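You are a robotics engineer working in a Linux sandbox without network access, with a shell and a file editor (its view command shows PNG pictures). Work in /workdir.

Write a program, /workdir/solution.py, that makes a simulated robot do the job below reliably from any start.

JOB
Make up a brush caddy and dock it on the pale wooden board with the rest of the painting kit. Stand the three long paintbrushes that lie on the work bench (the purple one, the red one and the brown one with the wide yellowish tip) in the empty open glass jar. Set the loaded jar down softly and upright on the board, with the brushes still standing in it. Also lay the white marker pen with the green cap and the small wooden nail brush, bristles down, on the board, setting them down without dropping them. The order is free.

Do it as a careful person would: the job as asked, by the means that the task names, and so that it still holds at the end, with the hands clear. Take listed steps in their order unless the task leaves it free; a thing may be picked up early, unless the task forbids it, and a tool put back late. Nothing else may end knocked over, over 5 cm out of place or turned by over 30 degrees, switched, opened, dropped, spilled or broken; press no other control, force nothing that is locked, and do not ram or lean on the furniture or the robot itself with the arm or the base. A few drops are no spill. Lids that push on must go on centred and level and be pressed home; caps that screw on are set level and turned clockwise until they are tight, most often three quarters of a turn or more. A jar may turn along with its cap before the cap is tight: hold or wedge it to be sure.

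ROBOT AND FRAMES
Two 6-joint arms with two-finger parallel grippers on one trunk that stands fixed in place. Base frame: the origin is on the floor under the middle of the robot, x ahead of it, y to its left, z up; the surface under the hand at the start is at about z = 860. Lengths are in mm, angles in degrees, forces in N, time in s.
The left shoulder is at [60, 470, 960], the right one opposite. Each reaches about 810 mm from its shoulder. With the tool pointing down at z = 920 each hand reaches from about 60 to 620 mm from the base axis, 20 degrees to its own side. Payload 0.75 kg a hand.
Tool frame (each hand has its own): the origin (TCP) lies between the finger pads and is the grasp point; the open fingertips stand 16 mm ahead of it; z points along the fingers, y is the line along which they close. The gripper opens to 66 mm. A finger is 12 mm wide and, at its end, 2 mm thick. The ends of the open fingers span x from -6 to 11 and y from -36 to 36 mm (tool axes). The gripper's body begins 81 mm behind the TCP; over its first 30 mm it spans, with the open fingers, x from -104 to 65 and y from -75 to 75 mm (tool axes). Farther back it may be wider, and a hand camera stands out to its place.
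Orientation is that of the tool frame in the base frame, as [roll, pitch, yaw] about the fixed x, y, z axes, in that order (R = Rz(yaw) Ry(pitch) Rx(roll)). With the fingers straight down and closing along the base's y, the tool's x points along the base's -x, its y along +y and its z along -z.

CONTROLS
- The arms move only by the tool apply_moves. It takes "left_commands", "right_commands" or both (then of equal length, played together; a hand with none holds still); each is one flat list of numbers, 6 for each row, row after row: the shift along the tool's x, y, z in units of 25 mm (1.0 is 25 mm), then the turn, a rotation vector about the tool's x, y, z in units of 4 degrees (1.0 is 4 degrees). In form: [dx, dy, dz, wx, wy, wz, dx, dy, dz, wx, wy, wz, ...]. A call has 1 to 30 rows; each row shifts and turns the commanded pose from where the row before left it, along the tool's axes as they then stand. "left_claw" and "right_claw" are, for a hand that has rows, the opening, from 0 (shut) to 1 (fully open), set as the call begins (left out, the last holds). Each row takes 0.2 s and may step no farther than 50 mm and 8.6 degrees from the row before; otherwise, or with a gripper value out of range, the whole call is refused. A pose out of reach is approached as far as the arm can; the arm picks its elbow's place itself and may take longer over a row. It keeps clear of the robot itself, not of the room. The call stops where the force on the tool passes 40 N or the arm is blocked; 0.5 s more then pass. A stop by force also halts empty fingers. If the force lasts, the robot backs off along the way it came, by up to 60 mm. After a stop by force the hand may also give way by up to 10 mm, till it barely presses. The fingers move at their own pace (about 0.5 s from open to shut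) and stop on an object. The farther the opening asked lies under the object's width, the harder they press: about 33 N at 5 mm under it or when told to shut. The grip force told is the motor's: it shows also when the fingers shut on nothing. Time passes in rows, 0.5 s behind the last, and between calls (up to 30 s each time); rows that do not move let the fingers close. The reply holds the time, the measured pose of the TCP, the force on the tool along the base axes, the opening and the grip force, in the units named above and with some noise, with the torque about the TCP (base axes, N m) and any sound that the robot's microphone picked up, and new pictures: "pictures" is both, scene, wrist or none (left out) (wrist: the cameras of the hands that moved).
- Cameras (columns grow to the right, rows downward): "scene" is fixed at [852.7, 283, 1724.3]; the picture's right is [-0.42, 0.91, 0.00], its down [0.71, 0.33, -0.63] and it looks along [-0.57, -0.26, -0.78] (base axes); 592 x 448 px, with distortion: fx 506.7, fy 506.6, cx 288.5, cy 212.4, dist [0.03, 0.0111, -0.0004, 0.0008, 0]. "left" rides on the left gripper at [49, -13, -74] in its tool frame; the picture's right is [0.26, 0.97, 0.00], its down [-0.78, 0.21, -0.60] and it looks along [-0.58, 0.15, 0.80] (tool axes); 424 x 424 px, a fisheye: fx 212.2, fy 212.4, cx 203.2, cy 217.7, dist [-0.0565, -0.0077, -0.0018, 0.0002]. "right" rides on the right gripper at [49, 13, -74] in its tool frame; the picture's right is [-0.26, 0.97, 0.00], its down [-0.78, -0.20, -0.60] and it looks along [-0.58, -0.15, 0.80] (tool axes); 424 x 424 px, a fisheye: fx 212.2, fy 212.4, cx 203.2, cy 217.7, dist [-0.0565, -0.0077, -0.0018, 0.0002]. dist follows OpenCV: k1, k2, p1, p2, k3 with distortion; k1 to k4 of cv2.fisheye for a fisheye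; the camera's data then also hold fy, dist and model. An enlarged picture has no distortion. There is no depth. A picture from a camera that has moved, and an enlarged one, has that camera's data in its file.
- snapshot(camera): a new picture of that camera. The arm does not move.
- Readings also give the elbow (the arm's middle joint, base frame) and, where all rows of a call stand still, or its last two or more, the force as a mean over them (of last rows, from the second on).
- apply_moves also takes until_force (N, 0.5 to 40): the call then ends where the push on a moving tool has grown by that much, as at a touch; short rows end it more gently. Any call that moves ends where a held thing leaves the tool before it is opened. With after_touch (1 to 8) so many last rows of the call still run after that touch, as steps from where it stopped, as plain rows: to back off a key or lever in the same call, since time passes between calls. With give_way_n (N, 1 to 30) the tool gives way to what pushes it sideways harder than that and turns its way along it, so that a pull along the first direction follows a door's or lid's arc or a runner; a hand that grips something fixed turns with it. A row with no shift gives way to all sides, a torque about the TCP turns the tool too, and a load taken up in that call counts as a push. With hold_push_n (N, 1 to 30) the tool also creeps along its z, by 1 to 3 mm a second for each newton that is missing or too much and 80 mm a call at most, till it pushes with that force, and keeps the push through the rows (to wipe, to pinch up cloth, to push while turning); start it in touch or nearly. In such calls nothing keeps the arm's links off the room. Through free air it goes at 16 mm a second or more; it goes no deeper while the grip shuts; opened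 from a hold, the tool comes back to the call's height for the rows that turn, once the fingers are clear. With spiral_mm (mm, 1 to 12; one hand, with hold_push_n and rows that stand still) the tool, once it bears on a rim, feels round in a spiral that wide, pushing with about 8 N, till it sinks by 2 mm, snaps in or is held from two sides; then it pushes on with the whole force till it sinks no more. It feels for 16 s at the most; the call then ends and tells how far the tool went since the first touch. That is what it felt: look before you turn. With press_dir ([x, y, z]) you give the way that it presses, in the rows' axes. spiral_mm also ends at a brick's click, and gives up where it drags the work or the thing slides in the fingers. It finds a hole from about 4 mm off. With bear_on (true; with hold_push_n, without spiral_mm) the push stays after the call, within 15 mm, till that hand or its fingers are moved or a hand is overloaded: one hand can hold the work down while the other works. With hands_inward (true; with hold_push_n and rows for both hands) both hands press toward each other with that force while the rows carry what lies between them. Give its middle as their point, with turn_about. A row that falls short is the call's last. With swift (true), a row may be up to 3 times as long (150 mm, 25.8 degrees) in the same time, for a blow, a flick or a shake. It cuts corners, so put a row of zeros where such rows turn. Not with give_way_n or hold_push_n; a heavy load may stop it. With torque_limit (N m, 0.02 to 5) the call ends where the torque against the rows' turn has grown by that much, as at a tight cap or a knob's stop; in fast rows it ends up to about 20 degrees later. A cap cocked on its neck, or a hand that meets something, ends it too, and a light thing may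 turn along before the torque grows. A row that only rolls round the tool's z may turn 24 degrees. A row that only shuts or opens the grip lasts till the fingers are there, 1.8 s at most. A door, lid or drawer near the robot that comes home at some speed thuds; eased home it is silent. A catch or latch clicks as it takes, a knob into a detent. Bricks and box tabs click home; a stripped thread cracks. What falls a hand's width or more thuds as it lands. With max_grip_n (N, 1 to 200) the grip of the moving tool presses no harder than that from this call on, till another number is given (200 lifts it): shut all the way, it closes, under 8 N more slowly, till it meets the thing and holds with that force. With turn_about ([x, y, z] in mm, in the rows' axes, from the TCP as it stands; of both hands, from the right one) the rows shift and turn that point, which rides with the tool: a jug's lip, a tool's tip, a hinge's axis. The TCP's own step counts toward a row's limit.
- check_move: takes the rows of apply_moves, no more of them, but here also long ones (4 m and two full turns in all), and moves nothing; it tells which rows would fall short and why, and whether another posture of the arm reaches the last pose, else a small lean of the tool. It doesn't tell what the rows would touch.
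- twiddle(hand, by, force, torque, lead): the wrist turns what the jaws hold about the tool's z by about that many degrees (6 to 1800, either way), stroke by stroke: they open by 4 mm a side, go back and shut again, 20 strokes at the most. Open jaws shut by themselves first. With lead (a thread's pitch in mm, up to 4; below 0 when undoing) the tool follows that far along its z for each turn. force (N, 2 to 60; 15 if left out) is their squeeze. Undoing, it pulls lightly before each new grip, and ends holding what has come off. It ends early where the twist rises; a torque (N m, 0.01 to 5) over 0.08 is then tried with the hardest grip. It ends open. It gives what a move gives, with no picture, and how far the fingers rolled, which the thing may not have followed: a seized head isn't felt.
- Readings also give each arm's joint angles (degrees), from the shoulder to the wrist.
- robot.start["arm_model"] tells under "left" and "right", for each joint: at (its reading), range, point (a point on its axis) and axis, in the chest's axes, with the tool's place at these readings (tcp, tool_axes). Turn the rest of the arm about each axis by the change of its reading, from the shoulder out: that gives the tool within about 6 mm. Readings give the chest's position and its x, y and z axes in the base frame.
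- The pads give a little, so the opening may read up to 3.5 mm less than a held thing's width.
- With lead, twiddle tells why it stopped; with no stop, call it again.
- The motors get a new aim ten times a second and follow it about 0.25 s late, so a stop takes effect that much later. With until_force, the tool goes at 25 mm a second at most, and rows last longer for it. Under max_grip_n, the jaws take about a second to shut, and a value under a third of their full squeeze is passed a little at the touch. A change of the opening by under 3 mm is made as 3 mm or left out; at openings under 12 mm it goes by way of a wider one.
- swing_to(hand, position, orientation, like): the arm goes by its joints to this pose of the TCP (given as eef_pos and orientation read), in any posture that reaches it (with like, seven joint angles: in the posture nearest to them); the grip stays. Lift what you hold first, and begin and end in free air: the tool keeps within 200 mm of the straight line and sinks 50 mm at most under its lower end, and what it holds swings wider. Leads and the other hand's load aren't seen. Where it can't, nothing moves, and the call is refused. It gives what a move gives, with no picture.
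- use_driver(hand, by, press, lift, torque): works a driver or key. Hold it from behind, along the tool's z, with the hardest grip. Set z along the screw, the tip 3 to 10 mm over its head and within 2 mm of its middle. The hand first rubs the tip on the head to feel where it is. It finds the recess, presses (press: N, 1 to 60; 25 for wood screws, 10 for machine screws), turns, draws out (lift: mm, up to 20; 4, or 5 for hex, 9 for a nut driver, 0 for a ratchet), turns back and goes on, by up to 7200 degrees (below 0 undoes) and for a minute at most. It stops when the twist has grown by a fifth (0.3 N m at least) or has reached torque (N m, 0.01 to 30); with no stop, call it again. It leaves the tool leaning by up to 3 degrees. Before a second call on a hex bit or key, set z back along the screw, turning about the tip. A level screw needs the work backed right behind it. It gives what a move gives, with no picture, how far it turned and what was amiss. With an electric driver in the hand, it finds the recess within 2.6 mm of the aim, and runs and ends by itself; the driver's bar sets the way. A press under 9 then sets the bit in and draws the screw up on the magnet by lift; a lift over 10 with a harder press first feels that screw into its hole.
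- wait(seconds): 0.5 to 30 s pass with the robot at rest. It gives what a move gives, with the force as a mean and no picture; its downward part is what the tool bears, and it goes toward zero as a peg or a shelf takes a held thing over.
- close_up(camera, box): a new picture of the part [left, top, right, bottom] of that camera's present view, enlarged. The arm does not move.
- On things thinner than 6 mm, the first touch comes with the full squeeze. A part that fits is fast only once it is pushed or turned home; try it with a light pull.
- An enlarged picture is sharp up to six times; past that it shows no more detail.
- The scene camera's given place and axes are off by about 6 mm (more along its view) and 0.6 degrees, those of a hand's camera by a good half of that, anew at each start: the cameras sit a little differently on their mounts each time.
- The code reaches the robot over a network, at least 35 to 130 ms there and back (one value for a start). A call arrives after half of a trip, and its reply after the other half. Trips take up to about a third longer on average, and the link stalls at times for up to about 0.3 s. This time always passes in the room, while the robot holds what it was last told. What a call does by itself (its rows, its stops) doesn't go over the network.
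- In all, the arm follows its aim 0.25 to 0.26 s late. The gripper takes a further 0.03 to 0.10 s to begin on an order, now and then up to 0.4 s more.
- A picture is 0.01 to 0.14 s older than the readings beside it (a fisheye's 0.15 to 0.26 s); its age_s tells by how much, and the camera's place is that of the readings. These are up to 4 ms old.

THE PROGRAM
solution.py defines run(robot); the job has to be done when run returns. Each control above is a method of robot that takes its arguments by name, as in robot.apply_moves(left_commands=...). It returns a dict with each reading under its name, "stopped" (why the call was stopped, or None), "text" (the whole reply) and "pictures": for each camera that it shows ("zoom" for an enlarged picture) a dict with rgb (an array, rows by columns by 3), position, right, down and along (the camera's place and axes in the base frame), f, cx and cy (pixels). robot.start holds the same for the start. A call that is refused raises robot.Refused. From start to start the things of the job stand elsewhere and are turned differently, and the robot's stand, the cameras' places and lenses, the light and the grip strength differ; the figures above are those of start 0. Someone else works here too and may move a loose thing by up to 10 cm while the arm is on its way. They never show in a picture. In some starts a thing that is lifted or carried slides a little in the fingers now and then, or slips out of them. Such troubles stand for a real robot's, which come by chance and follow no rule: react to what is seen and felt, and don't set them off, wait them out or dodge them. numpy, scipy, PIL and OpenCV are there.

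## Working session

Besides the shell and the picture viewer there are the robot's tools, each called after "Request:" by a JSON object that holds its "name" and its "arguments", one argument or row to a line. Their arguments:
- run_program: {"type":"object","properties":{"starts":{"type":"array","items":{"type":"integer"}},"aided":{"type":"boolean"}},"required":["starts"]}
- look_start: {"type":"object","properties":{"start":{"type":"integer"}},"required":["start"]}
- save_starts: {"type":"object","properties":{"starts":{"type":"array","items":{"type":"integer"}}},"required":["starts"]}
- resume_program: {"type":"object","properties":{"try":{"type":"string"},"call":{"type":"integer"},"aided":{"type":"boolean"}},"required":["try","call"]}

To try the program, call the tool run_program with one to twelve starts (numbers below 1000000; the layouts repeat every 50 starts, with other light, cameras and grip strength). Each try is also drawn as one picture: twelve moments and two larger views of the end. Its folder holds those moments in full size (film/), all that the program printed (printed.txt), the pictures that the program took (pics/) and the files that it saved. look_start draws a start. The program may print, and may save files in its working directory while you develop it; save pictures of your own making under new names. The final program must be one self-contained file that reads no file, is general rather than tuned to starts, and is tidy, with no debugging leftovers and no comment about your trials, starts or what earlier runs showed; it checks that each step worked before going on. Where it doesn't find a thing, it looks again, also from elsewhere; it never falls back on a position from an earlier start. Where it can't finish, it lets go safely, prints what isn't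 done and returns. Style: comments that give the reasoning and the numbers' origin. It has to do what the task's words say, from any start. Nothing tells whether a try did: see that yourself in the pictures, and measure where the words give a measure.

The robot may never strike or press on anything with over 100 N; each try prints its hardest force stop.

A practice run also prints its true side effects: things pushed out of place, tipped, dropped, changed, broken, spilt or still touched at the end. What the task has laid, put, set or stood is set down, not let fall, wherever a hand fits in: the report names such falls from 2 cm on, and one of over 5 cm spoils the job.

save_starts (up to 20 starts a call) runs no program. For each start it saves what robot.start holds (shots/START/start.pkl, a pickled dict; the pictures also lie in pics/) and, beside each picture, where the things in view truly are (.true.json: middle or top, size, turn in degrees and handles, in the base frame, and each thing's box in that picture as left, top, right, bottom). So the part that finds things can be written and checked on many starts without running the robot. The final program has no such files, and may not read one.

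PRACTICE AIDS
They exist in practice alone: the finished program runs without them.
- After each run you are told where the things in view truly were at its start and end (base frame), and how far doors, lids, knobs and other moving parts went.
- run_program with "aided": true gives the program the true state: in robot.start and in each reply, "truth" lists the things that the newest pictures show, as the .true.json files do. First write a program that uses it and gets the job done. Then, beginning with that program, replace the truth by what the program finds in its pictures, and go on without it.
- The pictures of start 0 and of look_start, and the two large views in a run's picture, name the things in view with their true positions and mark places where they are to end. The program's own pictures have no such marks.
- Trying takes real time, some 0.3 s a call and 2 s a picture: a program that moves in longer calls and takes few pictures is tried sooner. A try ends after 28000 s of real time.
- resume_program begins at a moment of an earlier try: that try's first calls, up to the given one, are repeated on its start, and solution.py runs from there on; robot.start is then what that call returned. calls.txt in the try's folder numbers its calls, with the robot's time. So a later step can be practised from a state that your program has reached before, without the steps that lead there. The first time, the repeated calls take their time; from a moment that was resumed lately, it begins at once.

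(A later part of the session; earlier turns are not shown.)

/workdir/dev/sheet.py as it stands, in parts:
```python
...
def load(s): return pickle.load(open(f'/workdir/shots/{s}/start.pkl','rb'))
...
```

View /workdir/view/a.png

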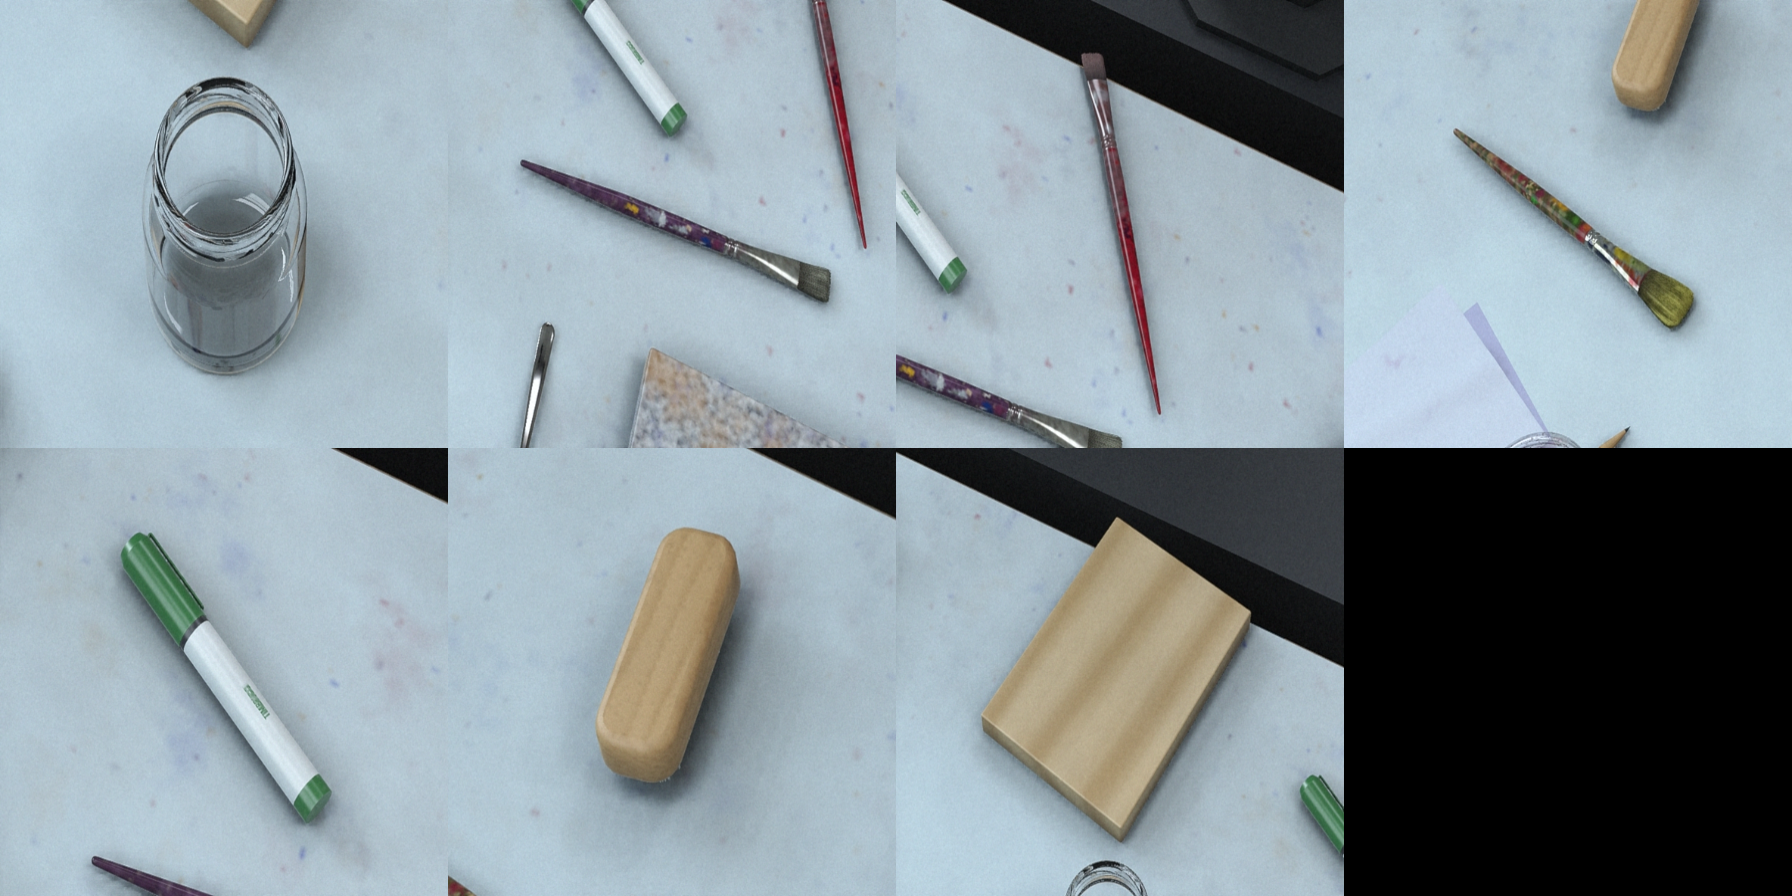

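View /workdir/view/b.png

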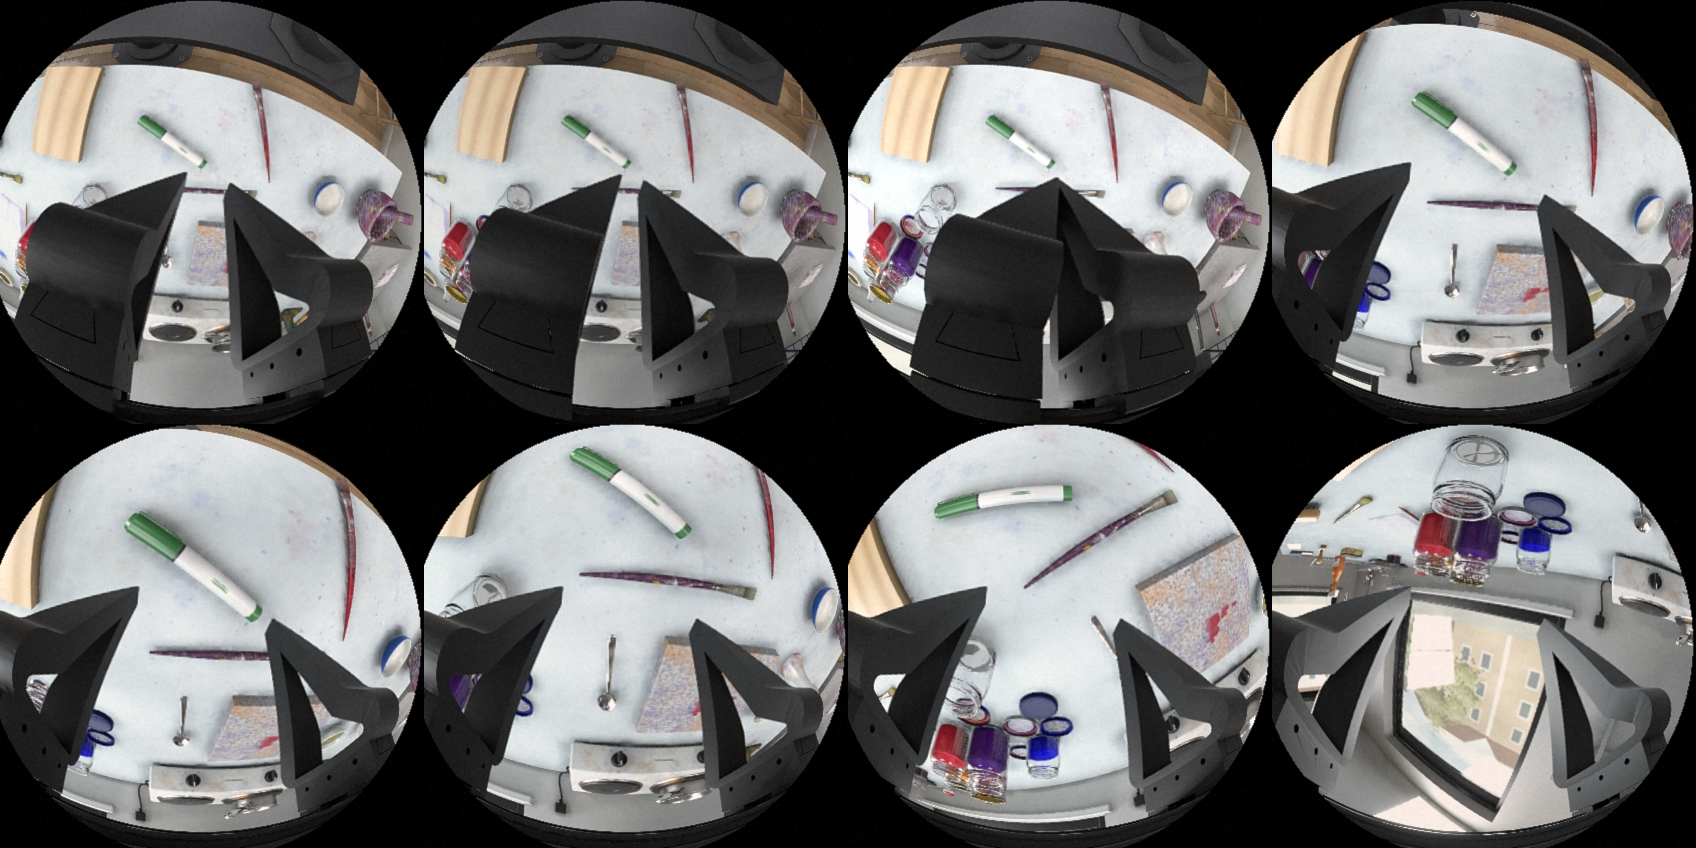

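```bash
cd /workdir; cat > dev/truepose.py <<'E'
"""dev only: camera pose from the true boxes"""
import numpy as np, json, pickle, itertools
from scipy.spatial.transform import Rotation as Rot
from scipy.optimize import least_squares
def axes(c): return np.stack([c['right'],c['down'],c['along']],1)
def proj(c,P,pos=None,A=None):
    pos=c['position'] if pos is None else pos; A=axes(c) if A is None else A
    d=(np.asarray(P,float)-pos)@A
    x,y,z=d[...,0],d[...,1],d[...,2]
    m=c.get('model')
    if m=='fisheye':
        r=np.hypot(x,y)+1e-9; t=np.arctan2(r,z); k=c['dist']; t2=t*t
        s=t*(1+t2*(k[0]+t2*(k[1]+t2*(k[2]+t2*k[3]))))/r; x,y=x*s,y*s
    else:
        x,y=x/z,y/z
        if m=='radial':
            k=c['dist'];r2=x*x+y*y;s=1+r2*(k[0]+r2*(k[1]+r2*k[4]))
            x,y=x*s+2*k[2]*x*y+k[3]*(r2+2*x*x),y*s+k[2]*(r2+2*y*y)+2*k[3]*x*y
    return np.stack([c['cx']+c['f']*x,c['cy']+c.get('fy',c['f'])*y],-1)
def corners(t):
    R=Rot.from_euler('z',t['yaw'],degrees=True).as_matrix()
    return np.array(t['centre'])+(np.array(list(itertools.product([-.5,.5],repeat=3)))*t['size'])@R.T
def fit(c,things,verbose=False):
    th=[t for t in things if 'size' in t and t.get('tilt',0) in(0,1,180) and 'box' in t]
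    A0=axes(c)
    if c.get('model')=='fisheye':
        th=[t for t in th if (((corners(t)-c['position'])@A0[:,2])/np.linalg.norm(corners(t)-c['position'],axis=1)).min()>0.3]
    if len(th)<2: return None
    C=np.array([corners(t) for t in th]); B=np.array([t['box'] for t in th])
    def res(x):
        u=proj(c,C,c['position']+x[:3],Rot.from_rotvec(x[3:]/100).as_matrix()@A0)
        return (np.concatenate([u.min(1),u.max(1)],1)-B+np.array([-.5,-.5,.5,.5])*PAD+OFF).ravel()
    s=least_squares(res,np.zeros(6),loss='soft_l1',f_scale=0.7)
    if verbose:
        for t,r in zip(th,s.fun.reshape(-1,4)): print(t['name'],t['box'],r.round(1))
    return s.x[:3],s.x[3:]/100,np.median(np.abs(s.fun)),len(th)
PAD=0;OFF=0
if __name__=='__main__':
    np.set_printoptions(precision=1,suppress=True)
    for s in range(0,14):
        d=pickle.load(open(f'/workdir/shots/{s}/start.pkl','rb'))
        for cam in ['scene','left','right']:
            th=json.load(open(f'/workdir/shots/{s}/pics/000_{cam}.true.json'))['things']
            c=d['pictures'][cam]
            f=fit(c,th,s==1 and cam!='right')
            if f is None: continue
            o=''
            if cam!='scene':
                tcp=np.array(d[cam+'_eef_pos']); o=f[0]+Rot.from_rotvec(f[1]).apply(tcp-c['position'])-(tcp-c['position'])
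            print(s,cam,f[0],np.degrees(f[1]),round(f[2],2),f[3],o)
E
python3 dev/truepose.py
```

```text
0 scene [-30.5 -18.9  45.8] [ 0.9 -2.9 -1. ] 2.54 12 
0 left [0.4 1.6 4.5] [ 2.9  1.1 -2.4] 1.86 10 [-0.5  3.3  4.3]
0 right [229.4 -85.2  77.8] [ 4.5 30.9  4.5] 3.26 3 [184.5 -76.5  62.9]
purple flat brush [264, 312, 361, 416] [-0.3 -2.1  2.7 -1.6]
open empty jar [113, 224, 161, 289] [-3.9 -0.8 12.1  6.5]
red flat brush [308, 300, 406, 388] [-1.4 -2.  -1.1  0.7]
wide bristle brush [97, 182, 154, 227] [-2.6 -3.5  3.9  2.6]
birch painting panel [182, 213, 312, 302] [4.1 0.9 0.7 1.9]
marker pen [315, 281, 394, 333] [-0.1 -2.6 -0.3  1.3]
nail brush [176, 169, 209, 206] [-1.2 -0.6  2.6  4.3]
1 scene [ 25.9 -20.8  50. ] [ 2.1 -0.9 -1.8] 1.93 7 
purple flat brush [173, 176, 263, 204] [ 1.2 -3.2 11.9  0.9]
red flat brush [194, 145, 294, 179] [-0.5 -2.4 -0.4 -1. ]
wide bristle brush [0, 152, 46, 182] [-0.6 15.6 -1.7 -3.8]
birch painting panel [62, 75, 156, 192] [14.9 17.8 -4.1 -3.3]
marker pen [189, 121, 272, 140] [0.  0.5 0.6 2.4]
nail brush [2, 87, 54, 154] [  5.2  20.4 -15.1  -0.3]
1 left [-35.9 -12.3  -9. ] [ 1.9 -7.1 -4.1] 2.41 6 [-26.4 -13.9  -2. ]
1 right [ 9.8 79.8  6.4] [-10.1  -1.5  -8.8] 4.98 7 [ 8.1 59.7 11.9]
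2 scene [-69.5   2.7 101.5] [-0.7 -7.4  0.2] 3.97 13 
2 left [ -1.4 -12.3   1.4] [ 3.2 -0.9  2.4] 3.16 11 [-1.  -6.2  3.1]
2 right [-18.4  14.6  -9.6] [-2.5 -3.6 -0.8] 2.53 12 [-14.   10.8  -5.8]
3 scene [-26.9  -8.8  40.2] [ 0.  -2.  -1.2] 1.73 9 
3 left [-26.5 -12.5 -15.2] [ 2.  -3.3  0.4] 1.46 8 [-22.4  -9.8 -11.8]
3 right [-18.1  31.9 -13.4] [-1.2 -2.9 -5.5] 3.47 9 [-16.   25.7 -10.6]
4 scene [-45.9 -14.   65.7] [ 1.1 -4.6 -1.8] 2.2 9 
4 left [-16.9 -15.7  -3.2] [ 2.6 -5.1 -3.9] 2.51 9 [ -9.6 -16.    2.1]
4 right [-13.   27.   -9.6] [ 0.1 -2.5 -1.8] 2.88 9 [-10.2  25.6  -7.4]
5 scene [-86.3 -18.   72.1] [ 1.7 -5.6  0.3] 5.35 14 
5 left [-2.  -7.1 -4.6] [ 2.5 -3.9  3.2] 1.5 9 [ 2.  -1.1 -0.4]
5 right [-15.   17.9  -5.9] [-0.7 -2.1 -0.9] 3.34 11 [-12.5  16.2  -3.8]
6 scene [ 14.  -10.6  26.8] [ 1.   0.1 -0.7] 1.54 9 
6 left [ 10.  -15.   21.6] [ 2.1  5.2 -1.1] 2.38 7 [  3.5 -13.1  18. ]
6 right [-150.4   28.9  -85.7] [ -3.8 -21.8  -4.6] 6.39 4 [-127.4   19.8  -61.7]
7 scene [-20.3  -5.8  14.2] [ 0.2 -1.1 -0.4] 0.94 7 
7 left [-31.6 -19.3 -10.2] [-0.8 -4.1  2.9] 1.82 7 [-27.2 -17.8  -6.8]
7 right [-9.6 24.3 -2.6] [-4.4 -3.1  1.1] 2.43 6 [-5.3 19.6  1.4]
8 scene [-12.2  17.   42.4] [-1.2 -1.7  1.5] 1.92 7 
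8 left [-27.1  -0.8 -18.8] [ 2.9 -4.9 -2.5] 1.78 6 [-20.4   0.5 -13.6]
8 right [-27.8  22.7 -16.9] [-3.5 -5.4 -0.4] 4.41 6 [-21.   17.9 -11.1]
9 scene [36.3 -5.4 29.2] [ 1.3  0.9 -0.1] 2.76 11 
9 left [ -4.9 -20.1   3.8] [ 0.7  0.6 -4.1] 2.39 10 [ -4.9 -22.7   3.4]
9 right [-123.3   56.1  -98.7] [ -2.4 -22.1  -5.3] 4.65 4 [-100.    47.9  -74.5]
10 scene [29.7 13.  33.1] [-1.  -0.1  1.7] 3.63 10 
10 left [-19.5 -34.8   1. ] [ 6.4 -2.3 -0.1] 3.48 9 [-16.6 -27.    5. ]
10 right [ 5.1 12.2  3. ] [-2.9 -0.1 -0.3] 2.35 9 [5.2 8.2 4. ]
11 scene [-44.6  -8.2  32.3] [ 0.2 -3.6 -0.5] 1.77 7 
11 left [  7.7 -36.4   1.4] [ 3.8 -1.5  4.1] 2.63 6 [  8.3 -28.2   3.9]
11 right [-29.6   9.9 -21.8] [-1.  -3.  -0.8] 2.9 7 [-25.8   7.9 -18.9]
12 scene [-20.4 -13.2  48.8] [ 1.9 -1.8  0.1] 2.81 11 
12 left [ -2.5 -17.2  -6.4] [ 6.6 -2.6 -0.7] 1.7 10 [ 0.9 -9.8 -2.3]
12 right [-12.3  26.8   7.4] [-1.3 -3.3 -3.9] 1.96 9 [-9.2 21.8 10.6]
13 scene [27.4 12.8 20.7] [-0.9  1.3  0.6] 1.29 7 
13 left [-11.9   0.6  -9. ] [ 2.2 -2.1 -3.9] 2.2 7 [-8.4  0.  -6.7]
13 right [ 0.1 61.1  5.5] [-2.2  3.4 -5.1] 2.77 6 [-6.  54.3  3.4]
```

```bash
cd /workdir; cat > /tmp/strips.py <<'E'
import sys; sys.path.insert(0,'/workdir/dev')
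from truepose import *
import cv2
L=pickle.load(open('/workdir/runs/003_start0/log.pkl','rb'))
T={t['name']:t for t in L[0][1]['truth']}
out=[]
for n,r in L[1:8]:
    if n in('open empty jar','birch painting panel'): continue
    c=r['pictures']['zoom'];t=T[n]
    a=np.radians(t['yaw']);e=np.array([np.cos(a),np.sin(a),0]);m=np.array([-e[1],e[0],0])
    u,v=np.meshgrid(np.arange(-130,130,.2),np.arange(-25,25,.2))
    c0=np.array(t['centre']); 
    if n=='nail brush': c0[2]=892
    P=c0+u[...,None]*e+v[...,None]*m
    q=proj(c,P).astype(np.float32)
    im=cv2.remap(c['rgb'],q[...,0],q[...,1],cv2.INTER_CUBIC)[:,:,::-1].copy()
    for k in range(-120,121,10):
        x=int((k+130)*5); cv2.line(im,(x,0),(x,12),(0,0,0),1); cv2.putText(im,str(k),(x-12,25),0,0.35,(0,0,200),1)
    for k in range(-20,21,5):
        y=int((k+25)*5); cv2.line(im,(0,y),(10,y),(0,0,0),1)
    out.append(im)
cv2.imwrite('/workdir/view/a.png',np.vstack(out))
c=L[1][1]['pictures']['zoom']
cv2.imwrite('/workdir/view/b.png',cv2.resize(c['rgb'][50:400,170:430,::-1],None,fx=2.5,fy=2.5,interpolation=cv2.INTER_CUBIC))
E
python3 /tmp/strips.py
```

```text
(no output)
```

View /workdir/view/a.png

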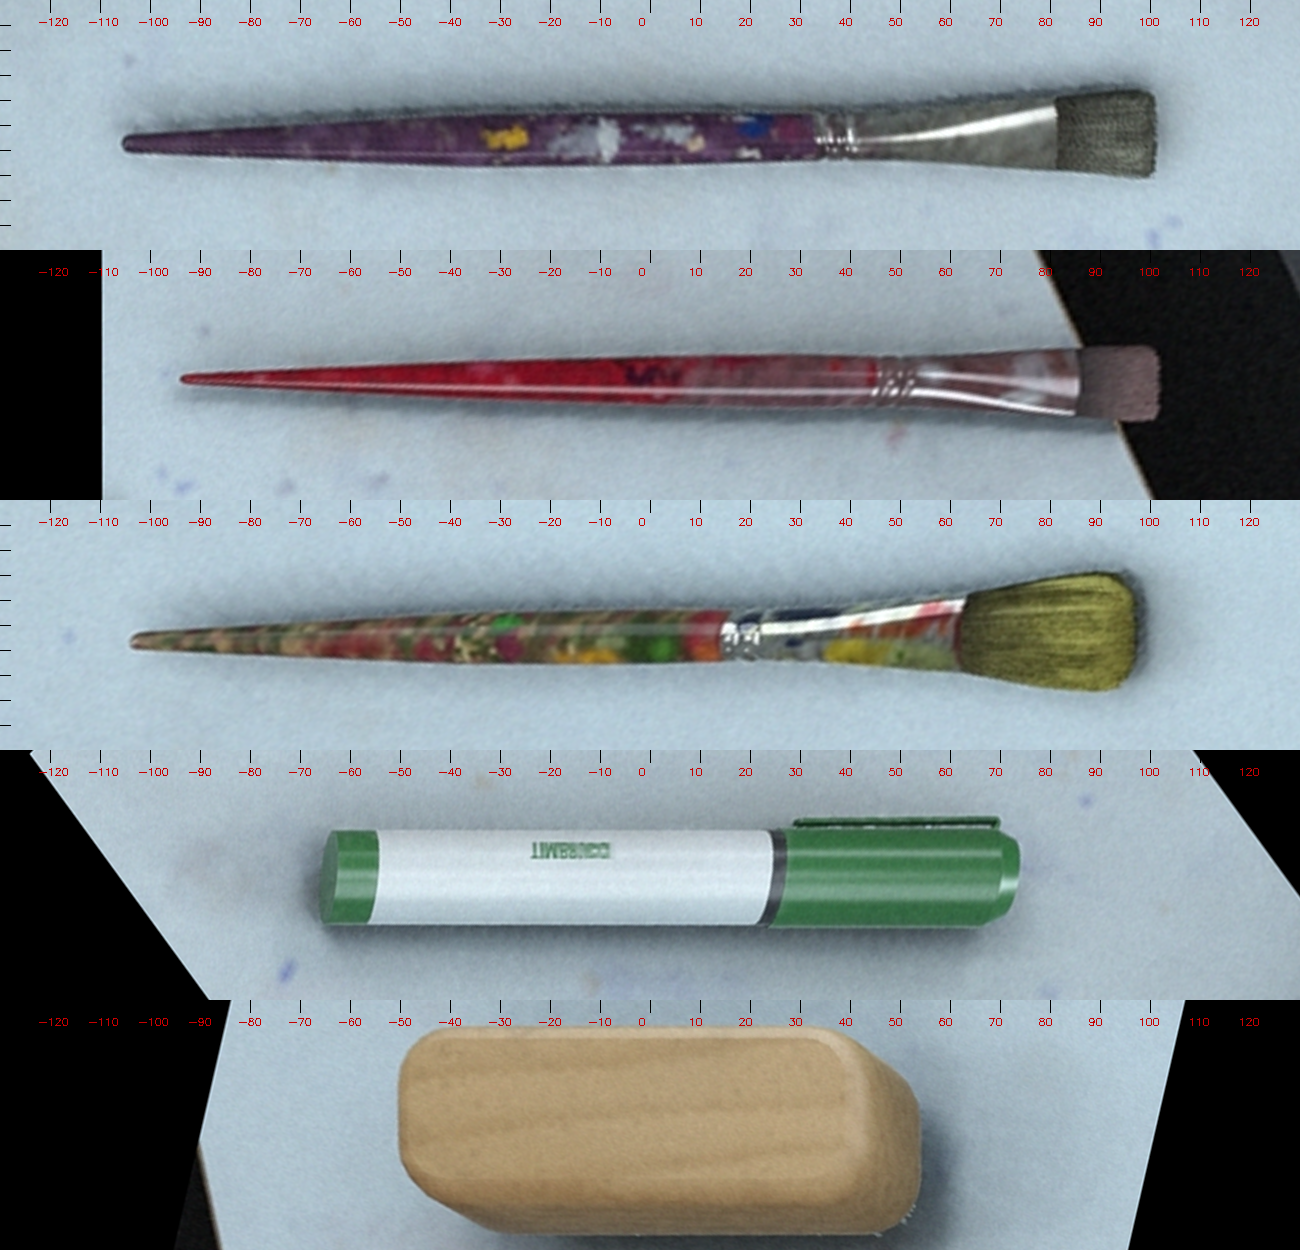

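```bash
cd /workdir
cat > dev/p0_head.py <<'E'
import cv2
import numpy as np
from scipy.optimize import least_squares
from scipy.spatial.transform import Rotation

E
cat > dev/p1_geom.py <<'E'
# ------------------------------------------------------------------ geometry

UP = np.array([0.0, 0.0, 1.0])


def turn(axis, degrees):
    return Rotation.from_rotvec(np.asarray(axis, float) * np.radians(degrees)).as_matrix()


def heading(degrees):
    return np.array([np.cos(np.radians(degrees)), np.sin(np.radians(degrees)), 0.0])


def bearing(v):
    return float(np.degrees(np.arctan2(v[1], v[0])))


def wrap(degrees, period=360.0):
    return (degrees + period / 2) % period - period / 2


def unit(v):
    return v / np.linalg.norm(v)


def at_height(p, z):
    return np.array([p[0], p[1], z], float)


def tool_axes(azimuth, tilt):
    """Fingers down with the tool's x along `azimuth`, then leant by `tilt` toward that side.

    A negative tilt leans the other way, which puts the hand camera underneath."""
    h, t = heading(azimuth), np.radians(tilt)
    x, z = h * np.cos(t) + UP * np.sin(t), h * np.sin(t) - UP * np.cos(t)
    return np.column_stack([x, np.cross(z, x), z])


# Link lengths and joint ranges as robot.start["arm_model"] gives them.
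SHOULDER = {"left": np.array([60.0, 470.0, 960.0]), "right": np.array([60.0, -470.0, 960.0])}
UPPER_ARM, FOREARM, WRIST_TO_TCP, ELBOW_OFFSET = 305.9, 300.0, 199.8, 11.3
JOINT_LOW = np.array([-175, -104, 2, -175, -105, -175.0])
JOINT_HIGH = np.array([175, 70, 178, 175, 126, 175.0])
STRAIGHT_WRIST = np.array([[0, 0, 1], [0, 1, 0], [-1, 0, 0.0]])


def joints_for(side, p, R):
    """Joint angles (elbow up, wrist bent downward) for a tool pose, or None out of reach."""
    w = p - WRIST_TO_TCP * R[:, 2] - SHOULDER[side]
    d = np.linalg.norm(w)
    if not 120 < d < UPPER_ARM + FOREARM:
        return None
    rise = np.degrees(np.arcsin(w[2] / d))
    upper = rise + np.degrees(np.arccos((UPPER_ARM**2 + d**2 - FOREARM**2) / (2 * UPPER_ARM * d)))
    fore = rise - np.degrees(np.arccos((FOREARM**2 + d**2 - UPPER_ARM**2) / (2 * FOREARM * d)))
    M = (turn(UP, bearing(w)) @ turn([0, 1, 0], -fore)).T @ R @ STRAIGHT_WRIST.T
    wrist = np.degrees([np.arctan2(M[1, 0], -M[2, 0]), np.arccos(np.clip(M[0, 0], -1, 1)),
                        np.arctan2(M[0, 1], M[0, 2])])
    shoulder = 90 - upper - ELBOW_OFFSET
    return np.array([bearing(w), shoulder, 90 - shoulder - fore, *wrist])


def axes_at(q):
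    """The tool's axes at the joint angles q."""
    return (turn(UP, q[0]) @ turn([0, 1, 0], q[1] + q[2] - 90) @ turn([1, 0, 0], q[3])
            @ turn([0, 1, 0], q[4]) @ turn([1, 0, 0], q[5]) @ STRAIGHT_WRIST)

E
cat > dev/probe_arm.py <<'E'
import pickle
LOG=[]
def save(): pickle.dump(LOG,open('log.pkl','wb'))
class Arm:
    def __init__(s,robot,side):
        s.robot,s.side=robot,side; s.read(robot.start); s.aim=(s.p.copy(),s.R.copy())
    def read(s,r):
        s.r=r; s.p=np.array(r[s.side+'_eef_pos']); s.R=Rotation.from_euler('xyz',r[s.side+'_orientation'],degrees=True).as_matrix()
    def go(s,p,R=None,step=35,tag='',claw=None,**kw):
        p0,R0=s.aim; R=R0 if R is None else R; p=np.array(p,float)
        rv=Rotation.from_matrix(R0.T@R).as_rotvec()
        q0,q1=joints_for(s.side,p0,R0),joints_for(s.side,p,R)
        far=np.linalg.norm(rv)>0.4
        ang=np.abs(q1-q0).sum()*0.8 if far else np.degrees(np.linalg.norm(rv))
        n=int(max(1,np.ceil(np.linalg.norm(p-p0)/step),np.ceil(ang/7)))
        P=[(p0+(p-p0)*t,axes_at(q0+(q1-q0)*t) if far else R0@Rotation.from_rotvec(rv*t).as_matrix()) for t in np.linspace(0,1,n+1)]
        rows=[list(a[1].T@(b[0]-a[0])/25)+list(np.degrees(Rotation.from_matrix(a[1].T@b[1]).as_rotvec())/4) for a,b in zip(P,P[1:])]
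        if claw is not None: kw[s.side+'_claw']=claw
        if 'pictures' in kw: rows+=[[0]*6]
        for i in range(0,len(rows),30):
            k=dict(kw)
            if i+30<len(rows): k.pop('pictures',None)
            r=s.robot.apply_moves(**{s.side+'_commands':[float(v) for row in rows[i:i+30] for v in row]},**k)
        s.read(r); s.aim=(p,R); LOG.append((tag,r))
        print(tag,r['t'],'aim',p.round(1),'err',(s.p-p).round(1),np.degrees(Rotation.from_matrix(s.R@R.T).as_rotvec()).round(1),'F',r[s.side+'_force'],'gap',r[s.side+'_finger_gap'],'q',np.round(r[s.side+'_joint angles']).astype(int).tolist(),r['stopped'] or '')
        if r['stopped']: s.aim=(s.p.copy(),s.aim[1])
        return r
def truth(r): return {t['name']:t for t in r['truth']}
def zoom(robot,P,w,tag):
    c=robot.start['pictures']['scene']; d=np.array(P)-c['position']
    u,v=c['cx']+c['f']*(d@c['right'])/(d@c['along']),c['cy']+c['f']*(d@c['down'])/(d@c['along'])
    r=robot.close_up(camera='scene',box=[int(u-w),int(v-w*.75),int(u+w),int(v+w*.75)]); LOG.append((tag,r)); return r
def show(r,n):
    t=truth(r).get(n); print('   ',n,t and (t['centre'],t['yaw'],t['tilt'],t['foot_top_z'])); return t
E
cat > /tmp/run.py <<'E'
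def run(robot):
    try: job(robot)
    finally: save()
def job(robot):
    np.set_printoptions(suppress=True)
    LOG.append(('start',robot.start)); T=truth(robot.start)
    A={s:Arm(robot,s) for s in('left','right')}
    park={'left':[260,450,1120],'right':[260,-450,1120]}
    for s in A: A[s].go(park[s],tool_axes(180,0),tag='park')
    jar=np.array(T['open empty jar']['centre']); jar[2]=860
    a=A['left']; az=bearing(jar-SHOULDER['left'])
    R=tool_axes(az+180,-45)
    for back in (110,60,30):
        a.go(jar+UP*78-R[:,2]*back,R,tag='jarview',pictures='both')
    r=robot.close_up(camera='left',box=[100,60,320,280]); LOG.append(('jarside',r))
    zoom(robot,jar+UP*70,70,'jarhand')
    a.go(jar+UP*78-R[:,2]*150,R,tag='back')
    for n,s,half,grip in[('purple flat brush','left',103,25),('red flat brush','left',97,30),('wide bristle brush','right',99.5,15)]:
        a=A[s]; t=T[n]; e=heading(t['yaw']); g=np.array(t['centre'])+e*grip
        R=tool_axes(t['yaw']+180,25); p=g-R[:,2]*12
        a.go(p+UP*120,R,tag='hover',pictures='both',claw=0.6)
        a.go(p+UP*60,R,tag='hover',pictures='both')
        a.go(p+UP*25,R,tag='hover',pictures='both')
        a.go(p-UP*20,R,tag='touch',until_force=6,step=5)
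        print(a.r['text'][:200].replace('\n','; '))
        a.go(a.aim[0],tag='still',pictures='both')
        zoom(robot,g+UP*30,70,'fingers')
        r=a.go(a.aim[0],tag='shut',claw=0.0); r=a.go(a.aim[0],tag='shut',pictures='both'); show(r,n)
        r=a.go(a.aim[0]+UP*100,tag='lift',pictures='both'); t=show(r,n)
        az=bearing(jar-SHOULDER[s]); az=az*0.5
        lean=15; ax=UP*np.cos(np.radians(lean))+heading(az)*np.sin(np.radians(lean))
        R=tool_axes(az+180,-(90-25-lean))
        L=half+grip
        mouth=jar+UP*86
        a.go(a.aim[0]+UP*100,tag='lift')
        r=a.go(mouth+ax*(L+30)-R[:,2]*12,R,tag='above',pictures='both'); t=show(r,n)
        zoom(robot,mouth+UP*50,100,'abovez')
        d=mouth+ax*(half+30)-np.array(t['centre'])
        r=a.go(a.aim[0]+d-ax*15,R,tag='above',pictures='both'); t=show(r,n)
        r=a.go(a.aim[0]-ax*60,R,tag='in',step=15,pictures='both'); t=show(r,n)
        r=a.go(a.aim[0]-ax*50,R,tag='bottom',step=5,until_force=5)
        r=a.go(a.aim[0],tag='still',pictures='both'); t=show(r,n); show(r,'open empty jar')
        r=a.go(a.aim[0],tag='open',claw=0.35); r=a.go(a.aim[0],tag='open',pictures='both'); show(r,n)
        r=a.go(a.aim[0]-R[:,2]*80,tag='away',step=20,pictures='both'); show(r,n); show(r,'open empty jar')
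        zoom(robot,mouth+UP*20,100,'after')
        a.go(park[s],tool_axes(180,0),tag='park',claw=1.0)
    a=A['left']; az=bearing(jar-SHOULDER['left'])
    R=tool_axes(az+180+20,-45)
    for back in (110,60,30):
        a.go(jar+UP*78-R[:,2]*back,R,tag='jarview',pictures='both')
E
cat dev/p0_head.py dev/p1_geom.py dev/probe_arm.py /tmp/run.py > solution.py
python3 - <<'E'
import sys,pickle; sys.path.insert(0,'/workdir')
from solution import *
L=pickle.load(open('/workdir/runs/003_start0/log.pkl','rb'))
for t,r in [L[0],L[-1],L[-3],L[-5]]:
    p=np.array(r['left_eef_pos']);R=Rotation.from_euler('xyz',r['left_orientation'],degrees=True).as_matrix()
    q=joints_for('left',p,R); print(q.round(1),r['left_joint angles'],abs(axes_at(q)-R).max())
print(tool_axes(180,0))
E
```

```text
[-3.730e+01 -5.500e+00  8.230e+01  1.000e-01  1.038e+02 -3.730e+01] [37.3, -5.5, 0.0, 82.3, 0.0, 103.8, 37.2] 2.220446049250313e-16
[-31.3  -5.6 122.  -91.8   7.9  95.3] [31.3, -5.6, 0.0, 122.0, 91.3, 7.9, -94.8] 1.887379141862766e-15
[-28.9  17.3  78.2  -0.1  84.5  11.4] [28.9, 17.4, 0.0, 78.1, 0.1, 84.5, -11.4] 2.220446049250313e-16
[-28.7  17.3  78.1  -0.3  84.7  61.1] [28.7, 17.3, 0.0, 78.0, 0.2, 84.7, -61.2] 1.249000902703301e-16
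[[-1.0000000e+00  1.2246468e-16 -0.0000000e+00]
 [ 1.2246468e-16  1.0000000e+00  0.0000000e+00]
 [ 0.0000000e+00  0.0000000e+00 -1.0000000e+00]]
```

Request:
{"name": "run_program", "arguments": {
  "starts": [0],
  "aided": true
}}

```text
start 0: the program crashed; ended at 110 s after 62 calls; force stops 0; side effects: brush wide is still touched; picture: runs/004_start0/film.png
truly, at the start (base frame, mm): purple flat brush middle [450.0, 325.0, 865.0], turned 97.0 degrees; open empty jar middle [501.0, 111.0, 903.0], turned -76.0 degrees; red flat brush middle [321.0, 403.0, 865.0], turned -155.0 degrees; wide bristle brush middle [465.0, -208.0, 865.0], turned 83.0 degrees; birch painting panel middle [322.0, 36.0, 869.0], turned -10.0 degrees; marker pen middle [365.0, 255.0, 869.0], turned -119.0 degrees; nail brush middle [349.0, -208.0, 877.0], turned 12.0 degrees; batch stamp middle [480.0, -670.0, 899.0], turned -90.0 degrees; recipe card middle [330.0, -730.0, 860.0], its own corners [[288.0, -669.0, 860.0], [297.0, -796.0, 860.0], [372.0, -791.0, 860.0], [363.0, -664.0, 860.0]], 100% lying open; pigment spoon middle [600.0, 275.0, 867.0], turned 5.0 degrees; weighing dish middle [400.0, 590.0, 875.0], turned -90.0 degrees; granite grinding slab middle [615.0, 435.0, 870.0], turned -87.0 degrees; navy jar lid middle [634.0, 131.0, 865.0], turned -90.0 degrees
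truly, at the end (base frame, mm): purple flat brush middle [536.0, 87.0, 869.0], turned -43.0 degrees; open empty jar middle [510.0, 12.0, 903.0], turned -79.0 degrees; red flat brush middle [569.0, 89.0, 865.0], turned -36.0 degrees; wide bristle brush middle [464.0, -207.0, 1000.0], turned 86.0 degrees; birch painting panel middle [322.0, 36.0, 869.0], turned -10.0 degrees; marker pen middle [365.0, 255.0, 869.0], turned -119.0 degrees; nail brush middle [349.0, -208.0, 877.0], turned 12.0 degrees; lilac tissue middle [599.0, -203.0, 860.0], its own corners [[577.0, -126.0, 860.0], [526.0, -234.0, 860.0], [621.0, -279.0, 860.0], [672.0, -171.0, 860.0]], 100% lying open; white tissue middle [597.0, -224.0, 861.0], its own corners [[568.0, -150.0, 861.0], [527.0, -262.0, 860.0], [625.0, -298.0, 860.0], [666.0, -186.0, 862.0]], 100% lying open; pencil middle [621.0, -142.0, 863.0], turned 157.0 degrees; red pigment jar middle [632.0, -83.0, 917.0], turned -90.0 degrees; ochre pigment jar middle [694.0, -128.0, 918.0], turned -90.0 degrees; red-stained jar lid middle [597.0, 13.0, 865.0], turned 90.0 degrees; violet pigment jar middle [670.0, -8.0, 917.0], turned -90.0 degrees; weighing dish middle [400.0, 590.0, 875.0], turned -90.0 degrees; magenta pigment jar middle [735.0, -66.0, 917.0], turned -90.0 degrees
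 F [6.5, -1.3, 2.0] gap 65.9 q [5, -30, 0, 107, 1, 101, 5] 
hover 100.7 aim [ 467.4 -188.1  995.9] err [-0.   2.2 -4.8] [-0.3  0.9 -0.1] F [-21.5, -19.8, -7.1] gap 40.0 q [41, 49, 0, 30, -19, 120, -49] 
hover 101.9 aim [ 467.4 -188.1  935.9] err [ -2.1   1.1 -19.5] [-1.6  2.3  0.1] F [19.4, 17.2, 1.2] gap 40.0 q [41, 48, 0, 46, -17, 107, -44] 
hover 102.9 aim [ 467.4 -188.1  900.9] err [ -1.8   1.2 -11. ] [-0.8  1.4  0.1] F [10.9, 9.3, 2.4] gap 40.0 q [41, 48, 0, 51, -16, 101, -42] 
touch 104.7 aim [ 467.4 -188.1  855.9] err [-2.7  0.2 23.6] [-0.8  1.1  0. ] F [-13.6, -12.1, -2.3] gap 40.0 q [41, 48, 0, 53, -16, 99, -42] stopped in row 6 (right hand): the force on the tool changed by as much as was asked; the commanded pose now lies on the row's line, as far along as the tool got
t: 104.7; left_eef_pos: [258.8, 451.4, 1115.7]; left_orientation: [-178.8, 1.1, -179.6]; left_force: [-0.1, -1.6, -1.1]; left_moment: [0.09, -0.08, 0.07]; left_finger_gap: 65.9; left_grasp_force: 0.1; left_j
still 105.7 aim [ 464.7 -187.9  879.5] err [0.  0.  0.1] [-0.8  1.1  0. ] F [-1.8, -1.2, -0.5] gap 40.0 q [41, 48, 0, 53, -16, 99, -42] 
shut 106.8 aim [ 464.7 -187.9  879.5] err [-0.7  0.   0.7] [-0.9  1.3  0. ] F [-10.2, -9.3, 0.2] gap 8.6 q [41, 48, 0, 53, -16, 99, -42] 
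shut 107.8 aim [ 464.7 -187.9  879.5] err [-0.6  0.   0.8] [-0.8  1.3  0. ] F [-10.8, -8.1, 0.9] gap 8.6 q [41, 48, 0, 53, -16, 100, -42] 
    wide bristle brush ([460.0, -208.0, 866.0], 86.0, 5, [859.0, 873.0])
lift 109.3 aim [ 464.7 -187.9  979.5] err [ 2.5  2.6 -1.3] [-0.7  1.4  0.1] F [-16.0, -14.3, -7.1] gap 8.6 q [41, 49, 0, 33, -18, 118, -48] 
    wide bristle brush ([464.0, -205.0, 964.0], 86.0, 5, [958.0, 971.0])
lift 110.1 aim [ 464.7 -187.9 1079.5] err [  2.    1.2 -65.7] [-0.   0.6  0.1] F [-14.8, -11.5, -3.1] gap 8.6 q [41, 52, 0, 20, -20, 126, -52] 
Traceback (most recent call last):
  File "solution.py", line 108, in run
    try: job(robot)
         ~~~^^^^^^^
  File "solution.py", line 142, in job
    r=a.go(mouth+ax*(L+30)-R[:,2]*12,R,tag='above',pictures='both'); t=show(r,n)
  File "solution.py", line 86, in go
    ang=np.abs(q1-q0).sum()*0.8 if far else np.degrees(np.linalg.norm(rv))
               ~~^~~
TypeError: unsupported operand type(s) for -: 'NoneType' and 'NoneType'
```

```bash
cd /workdir; cut -c1-190 runs/004_start0/printed.txt | grep -v '^t:' | head -48; cat > dev/logsheet.py <<'E'
import pickle,sys,numpy as np,cv2
run,cam,cols=sys.argv[1],sys.argv[2].split(','),int(sys.argv[3])
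L=pickle.load(open(f'/workdir/runs/{run}/log.pkl','rb'))
ims=[]
for i,(t,r) in enumerate(L):
    for c in cam:
        if c in r.get('pictures',{}) and (len(sys.argv)<5 or str(i) in sys.argv[4:] or t in sys.argv[4:]):
            im=r['pictures'][c]['rgb'][:,:,::-1].copy(); im=cv2.resize(im,(int(im.shape[1]*424/im.shape[0]),424),interpolation=cv2.INTER_AREA)
            cv2.putText(im,f'{i} {t}',(3,15),0,0.55,(0,255,255),1); ims.append(im)
w=max(i.shape[1] for i in ims); ims=[np.pad(i,((0,0),(0,w-i.shape[1]),(0,0))) for i in ims]
while len(ims)%cols: ims.append(ims[0]*0)
cv2.imwrite('/workdir/view/a.png',np.vstack([np.hstack(ims[i:i+cols]) for i in range(0,len(ims),cols)]))
E
python3 dev/logsheet.py 004_start0 left 4 3 4 5 9 10 11 13 16 17 19 21 22
```

```text
park 1.8 aim [ 260.  450. 1120.] err [ 2.2 -0.6  1.2] [-0.2  0.2  0. ] F [10.0, -1.8, 8.6] gap 65.9 q [6, -28, 0, 105, 0, 103, 6] 
park 2.9 aim [ 260. -450. 1120.] err [2.8 0.6 2.4] [-0.1  0.7 -0.1] F [9.3, 0.4, 7.1] gap 65.9 q [6, -27, 0, 104, 0, 104, 6] 
jarview 7.3 aim [ 440.7  160.1 1015.8] err [-2.   5.7 -2.7] [0.2 0.5 0.3] F [-12.0, 9.5, -2.2] gap 65.9 q [39, 1, 0, 109, 0, 25, 0] 
jarview 8.5 aim [468.1 137.8 980.4] err [-3.1  6.3 -2.8] [0.2 0.5 0.2] F [-12.0, 10.3, -1.0] gap 65.9 q [39, 9, 0, 106, 0, 21, 0] 
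jarview 9.5 aim [484.5 124.4 959.2] err [-1.9  5.4 -4.3] [0.3 0.4 0.3] F [-12.2, 11.0, 0.4] gap 65.9 q [39, 15, 0, 102, 0, 18, 0] 
back 11.2 aim [ 418.7  178.  1044.1] err [ 4.9 -1.6 -8.8] [0.2 0.5 0.1] F [12.2, -8.5, 0.9] gap 65.9 q [39, -4, 0, 110, 0, 29, 0] 
hover 17.0 aim [446.3 354.8 995.9] err [-2.2  0.9 -1. ] [-0.2 -0.2 -0.1] F [-15.2, 0.0, -5.8] gap 40.0 q [5, 5, 0, 100, 26, 71, 94] 
hover 18.3 aim [446.3 354.8 935.9] err [ 0.5 -1.   7.2] [-0.3 -0.6  0.2] F [3.6, 0.7, 6.6] gap 40.0 q [5, 8, 0, 106, 28, 62, 89] 
hover 19.3 aim [446.3 354.8 900.9] err [ 1.6 -1.4  5.6] [-0.3 -0.6  0.1] F [4.0, 0.9, 7.5] gap 40.0 q [5, 12, 0, 109, 30, 57, 86] 
touch 21.6 aim [446.3 354.8 855.9] err [ 2.9 -1.7 21.4] [-0.8 -0.7  0.2] F [-2.7, -0.4, -0.4] gap 40.3 q [5, 15, 0, 111, 32, 52, 82] stopped in row 9 (left hand): the force on the tool chang
still 22.6 aim [449.2 353.1 877.3] err [-2.1  0.2  0.5] [-0.6 -0.1 -0. ] F [-2.9, 0.7, -1.6] gap 40.3 q [5, 15, 0, 111, 32, 53, 82] 
shut 24.0 aim [449.2 353.1 877.3] err [-2.6  0.2  0.6] [-0.5  0.1 -0.1] F [-3.2, -0.5, 0.1] gap 7.9 q [5, 15, 0, 111, 32, 53, 82] 
shut 25.1 aim [449.2 353.1 877.3] err [-2.6  0.3  0.7] [-0.5  0.1 -0.1] F [-2.7, 0.1, -0.2] gap 7.9 q [5, 15, 0, 111, 32, 53, 82] 
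    purple flat brush ([446.0, 325.0, 866.0], 93.0, 2, [859.0, 872.0])
lift 26.5 aim [449.2 353.1 977.3] err [ -4.1   3.5 -12.7] [-0.2  1.8 -0.2] F [-2.0, -1.0, -10.4] gap 7.9 q [4, 8, 0, 102, 27, 69, 92] 
    purple flat brush ([445.0, 330.0, 951.0], 93.0, 3, [946.0, 957.0])
lift 27.7 aim [ 449.2  353.1 1077.3] err [  1.    3.5 -14.7] [-0.3  1.8 -0. ] F [-1.2, -0.2, -9.0] gap 7.9 q [4, 5, 0, 87, 25, 85, 100] 
above 33.8 aim [ 530.9  100.4 1106.3] err [-5.1  4.4 -1.2] [-0.1  0.5  0.2] F [-10.9, 8.8, -3.1] gap 7.9 q [44, 18, 0, 70, -26, 48, 35] 
    purple flat brush ([532.0, 108.0, 1073.0], -32.0, 72, [973.0, 1173.0])
above 35.0 aim [ 528.6   93.1 1093.3] err [-3.4  3.5  6.3] [-0.5 -0.3  0. ] F [2.6, -2.8, 7.0] gap 7.9 q [45, 19, 0, 71, -27, 46, 37] 
    purple flat brush ([532.0, 100.0, 1068.0], -33.0, 73, [967.0, 1168.0])
in 36.6 aim [ 514.    98.4 1035.4] err [-0.5  0.9 -5.5] [0.7 0.5 0.4] F [10.3, -10.9, 4.9] gap 7.9 q [46, 19, 0, 83, -35, 37, 47] 
    purple flat brush ([522.0, 103.0, 999.0], -35.0, 72, [899.0, 1099.0])
bottom 39.2 aim [501.8 102.7 987.1] err [0.6 1.1 1.2] [ 0.4 -0.2  0.1] F [12.7, -13.6, 4.8] gap 7.9 q [47, 19, 0, 92, -45, 30, 59] 
still 40.3 aim [501.8 102.7 987.1] err [0.4 1.  1.1] [ 0.4 -0.3  0.1] F [11.9, -12.1, 5.6] gap 7.9 q [47, 19, 0, 92, -45, 30, 59] 
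    purple flat brush ([512.0, 108.0, 958.0], -37.0, 72, [858.0, 1058.0])
    open empty jar ([510.0, 12.0, 903.0], -79.0, 0, [860.0, 946.0])
open 41.3 aim [501.8 102.7 987.1] err [-0.6  1.2 -0.5] [0.3 0.1 0.3] F [6.1, -7.2, 2.1] gap 23.0 q [47, 19, 0, 92, -45, 30, 59] 
open 42.3 aim [501.8 102.7 987.1] err [-0.8  1.3 -0.8] [0.3 0.1 0.3] F [5.3, -6.4, 1.1] gap 23.0 q [47, 19, 0, 92, -45, 30, 59] 
    purple flat brush ([536.0, 87.0, 869.0], -43.0, 6, [856.0, 881.0])
away 44.0 aim [ 444.1  123.2 1038.5] err [ 0.8 -0.5 -7.7] [0.9 0.6 0.3] F [11.9, -13.2, -0.5] gap 23.0 q [51, 7, 0, 100, -43, 36, 58] 
    purple flat brush ([536.0, 87.0, 869.0], -43.0, 6, [856.0, 881.0])
    open empty jar ([510.0, 12.0, 903.0], -79.0, 0, [860.0, 946.0])
park 50.5 aim [ 260.  450. 1120.] err [-0.7  1.6 -1.4] [-0.3  0.3  0.2] F [4.8, -2.0, -3.0] gap 65.5 q [5, -29, 0, 106, 0, 103, 5] 
hover 57.0 aim [289.2 388.2 995.9] err [-2.4  1.4  2.9] [-0.4 -0.3  0.4] F [5.3, -4.3, 7.0] gap 39.2 q [38, -31, 0, 134, -24, 66, -109] 
hover 58.2 aim [289.2 388.2 935.9] err [-2.9  2.3  4.9] [-0.7 -0.8 -0.1] F [-1.3, -2.4, 8.2] gap 39.2 q [38, -27, 0, 143, -28, 54, -103] 
hover 59.3 aim [289.2 388.2 900.9] err [-1.9  1.7  5.5] [-0.7 -0.9  0. ] F [-0.2, -2.3, 8.6] gap 39.2 q [38, -22, 0, 148, -32, 46, -97] 
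touch 61.7 aim [289.2 388.2 855.9] err [ 0.4  1.1 19.5] [-0.8 -1.7  0.6] F [-0.2, 0.2, 3.1] gap 39.2 q [38, -16, 0, 151, -38, 38, -87] stopped in row 9 (left hand): the force on the tool cha
still 62.7 aim [289.6 389.3 875.4] err [0.1 0.1 0.1] [-0.8 -1.7  0.7] F [1.4, 0.2, 3.2] gap 39.2 q [38, -16, 0, 151, -38, 38, -87] 
shut 63.9 aim [289.6 389.3 875.4] err [-0.4 -0.2 -0.4] [-0.8 -1.5  0.3] F [-4.0, -0.2, 2.3] gap 8.3 q [38, -16, 0, 151, -38, 38, -88] 
shut 64.9 aim [289.6 389.3 875.4] err [-0.3 -0.2 -0.3] [-0.8 -1.5  0.3] F [-3.9, 0.3, 2.3] gap 8.3 q [38, -16, 0, 151, -38, 38, -88] 
    red flat brush ([320.0, 404.0, 865.0], -157.0, 3, [859.0, 871.0])
lift 66.3 aim [289.6 389.3 975.4] err [-3.7  1.8 -9.4] [-0.3 -0.6  0.1] F [1.6, -0.3, -12.2] gap 8.3 q [38, -29, 0, 140, -26, 60, -106] 
    red flat brush ([314.0, 407.0, 955.0], -157.0, 4, [947.0, 963.0])
lift 67.6 aim [ 289.6  389.3 1075.4] err [-2.9  2.2 -8.4] [-0.3 -0.6  0.2] F [1.8, 0.1, -10.7] gap 8.3 q [37, -33, 0, 122, -23, 79, -115] 
above 75.8 aim [ 530.6  100.5 1105.4] err [-6.7  7.   3.2] [ 0.1 -1.1  0.5] F [-14.7, 14.9, -6.9] gap 8.3 q [45, 17, 0, 72, -28, 47, 36] 
    red flat brush ([534.0, 110.0, 1077.0], -39.0, 77, [981.0, 1173.0])
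above 77.0 aim [ 524.9   91.8 1082.5] err [-3.2  4.6 12.3] [-0.7 -1.9  0.6] F [3.5, -2.5, 8.0] gap 8.3 q [46, 18, 0, 74, -31, 44, 40] 
```

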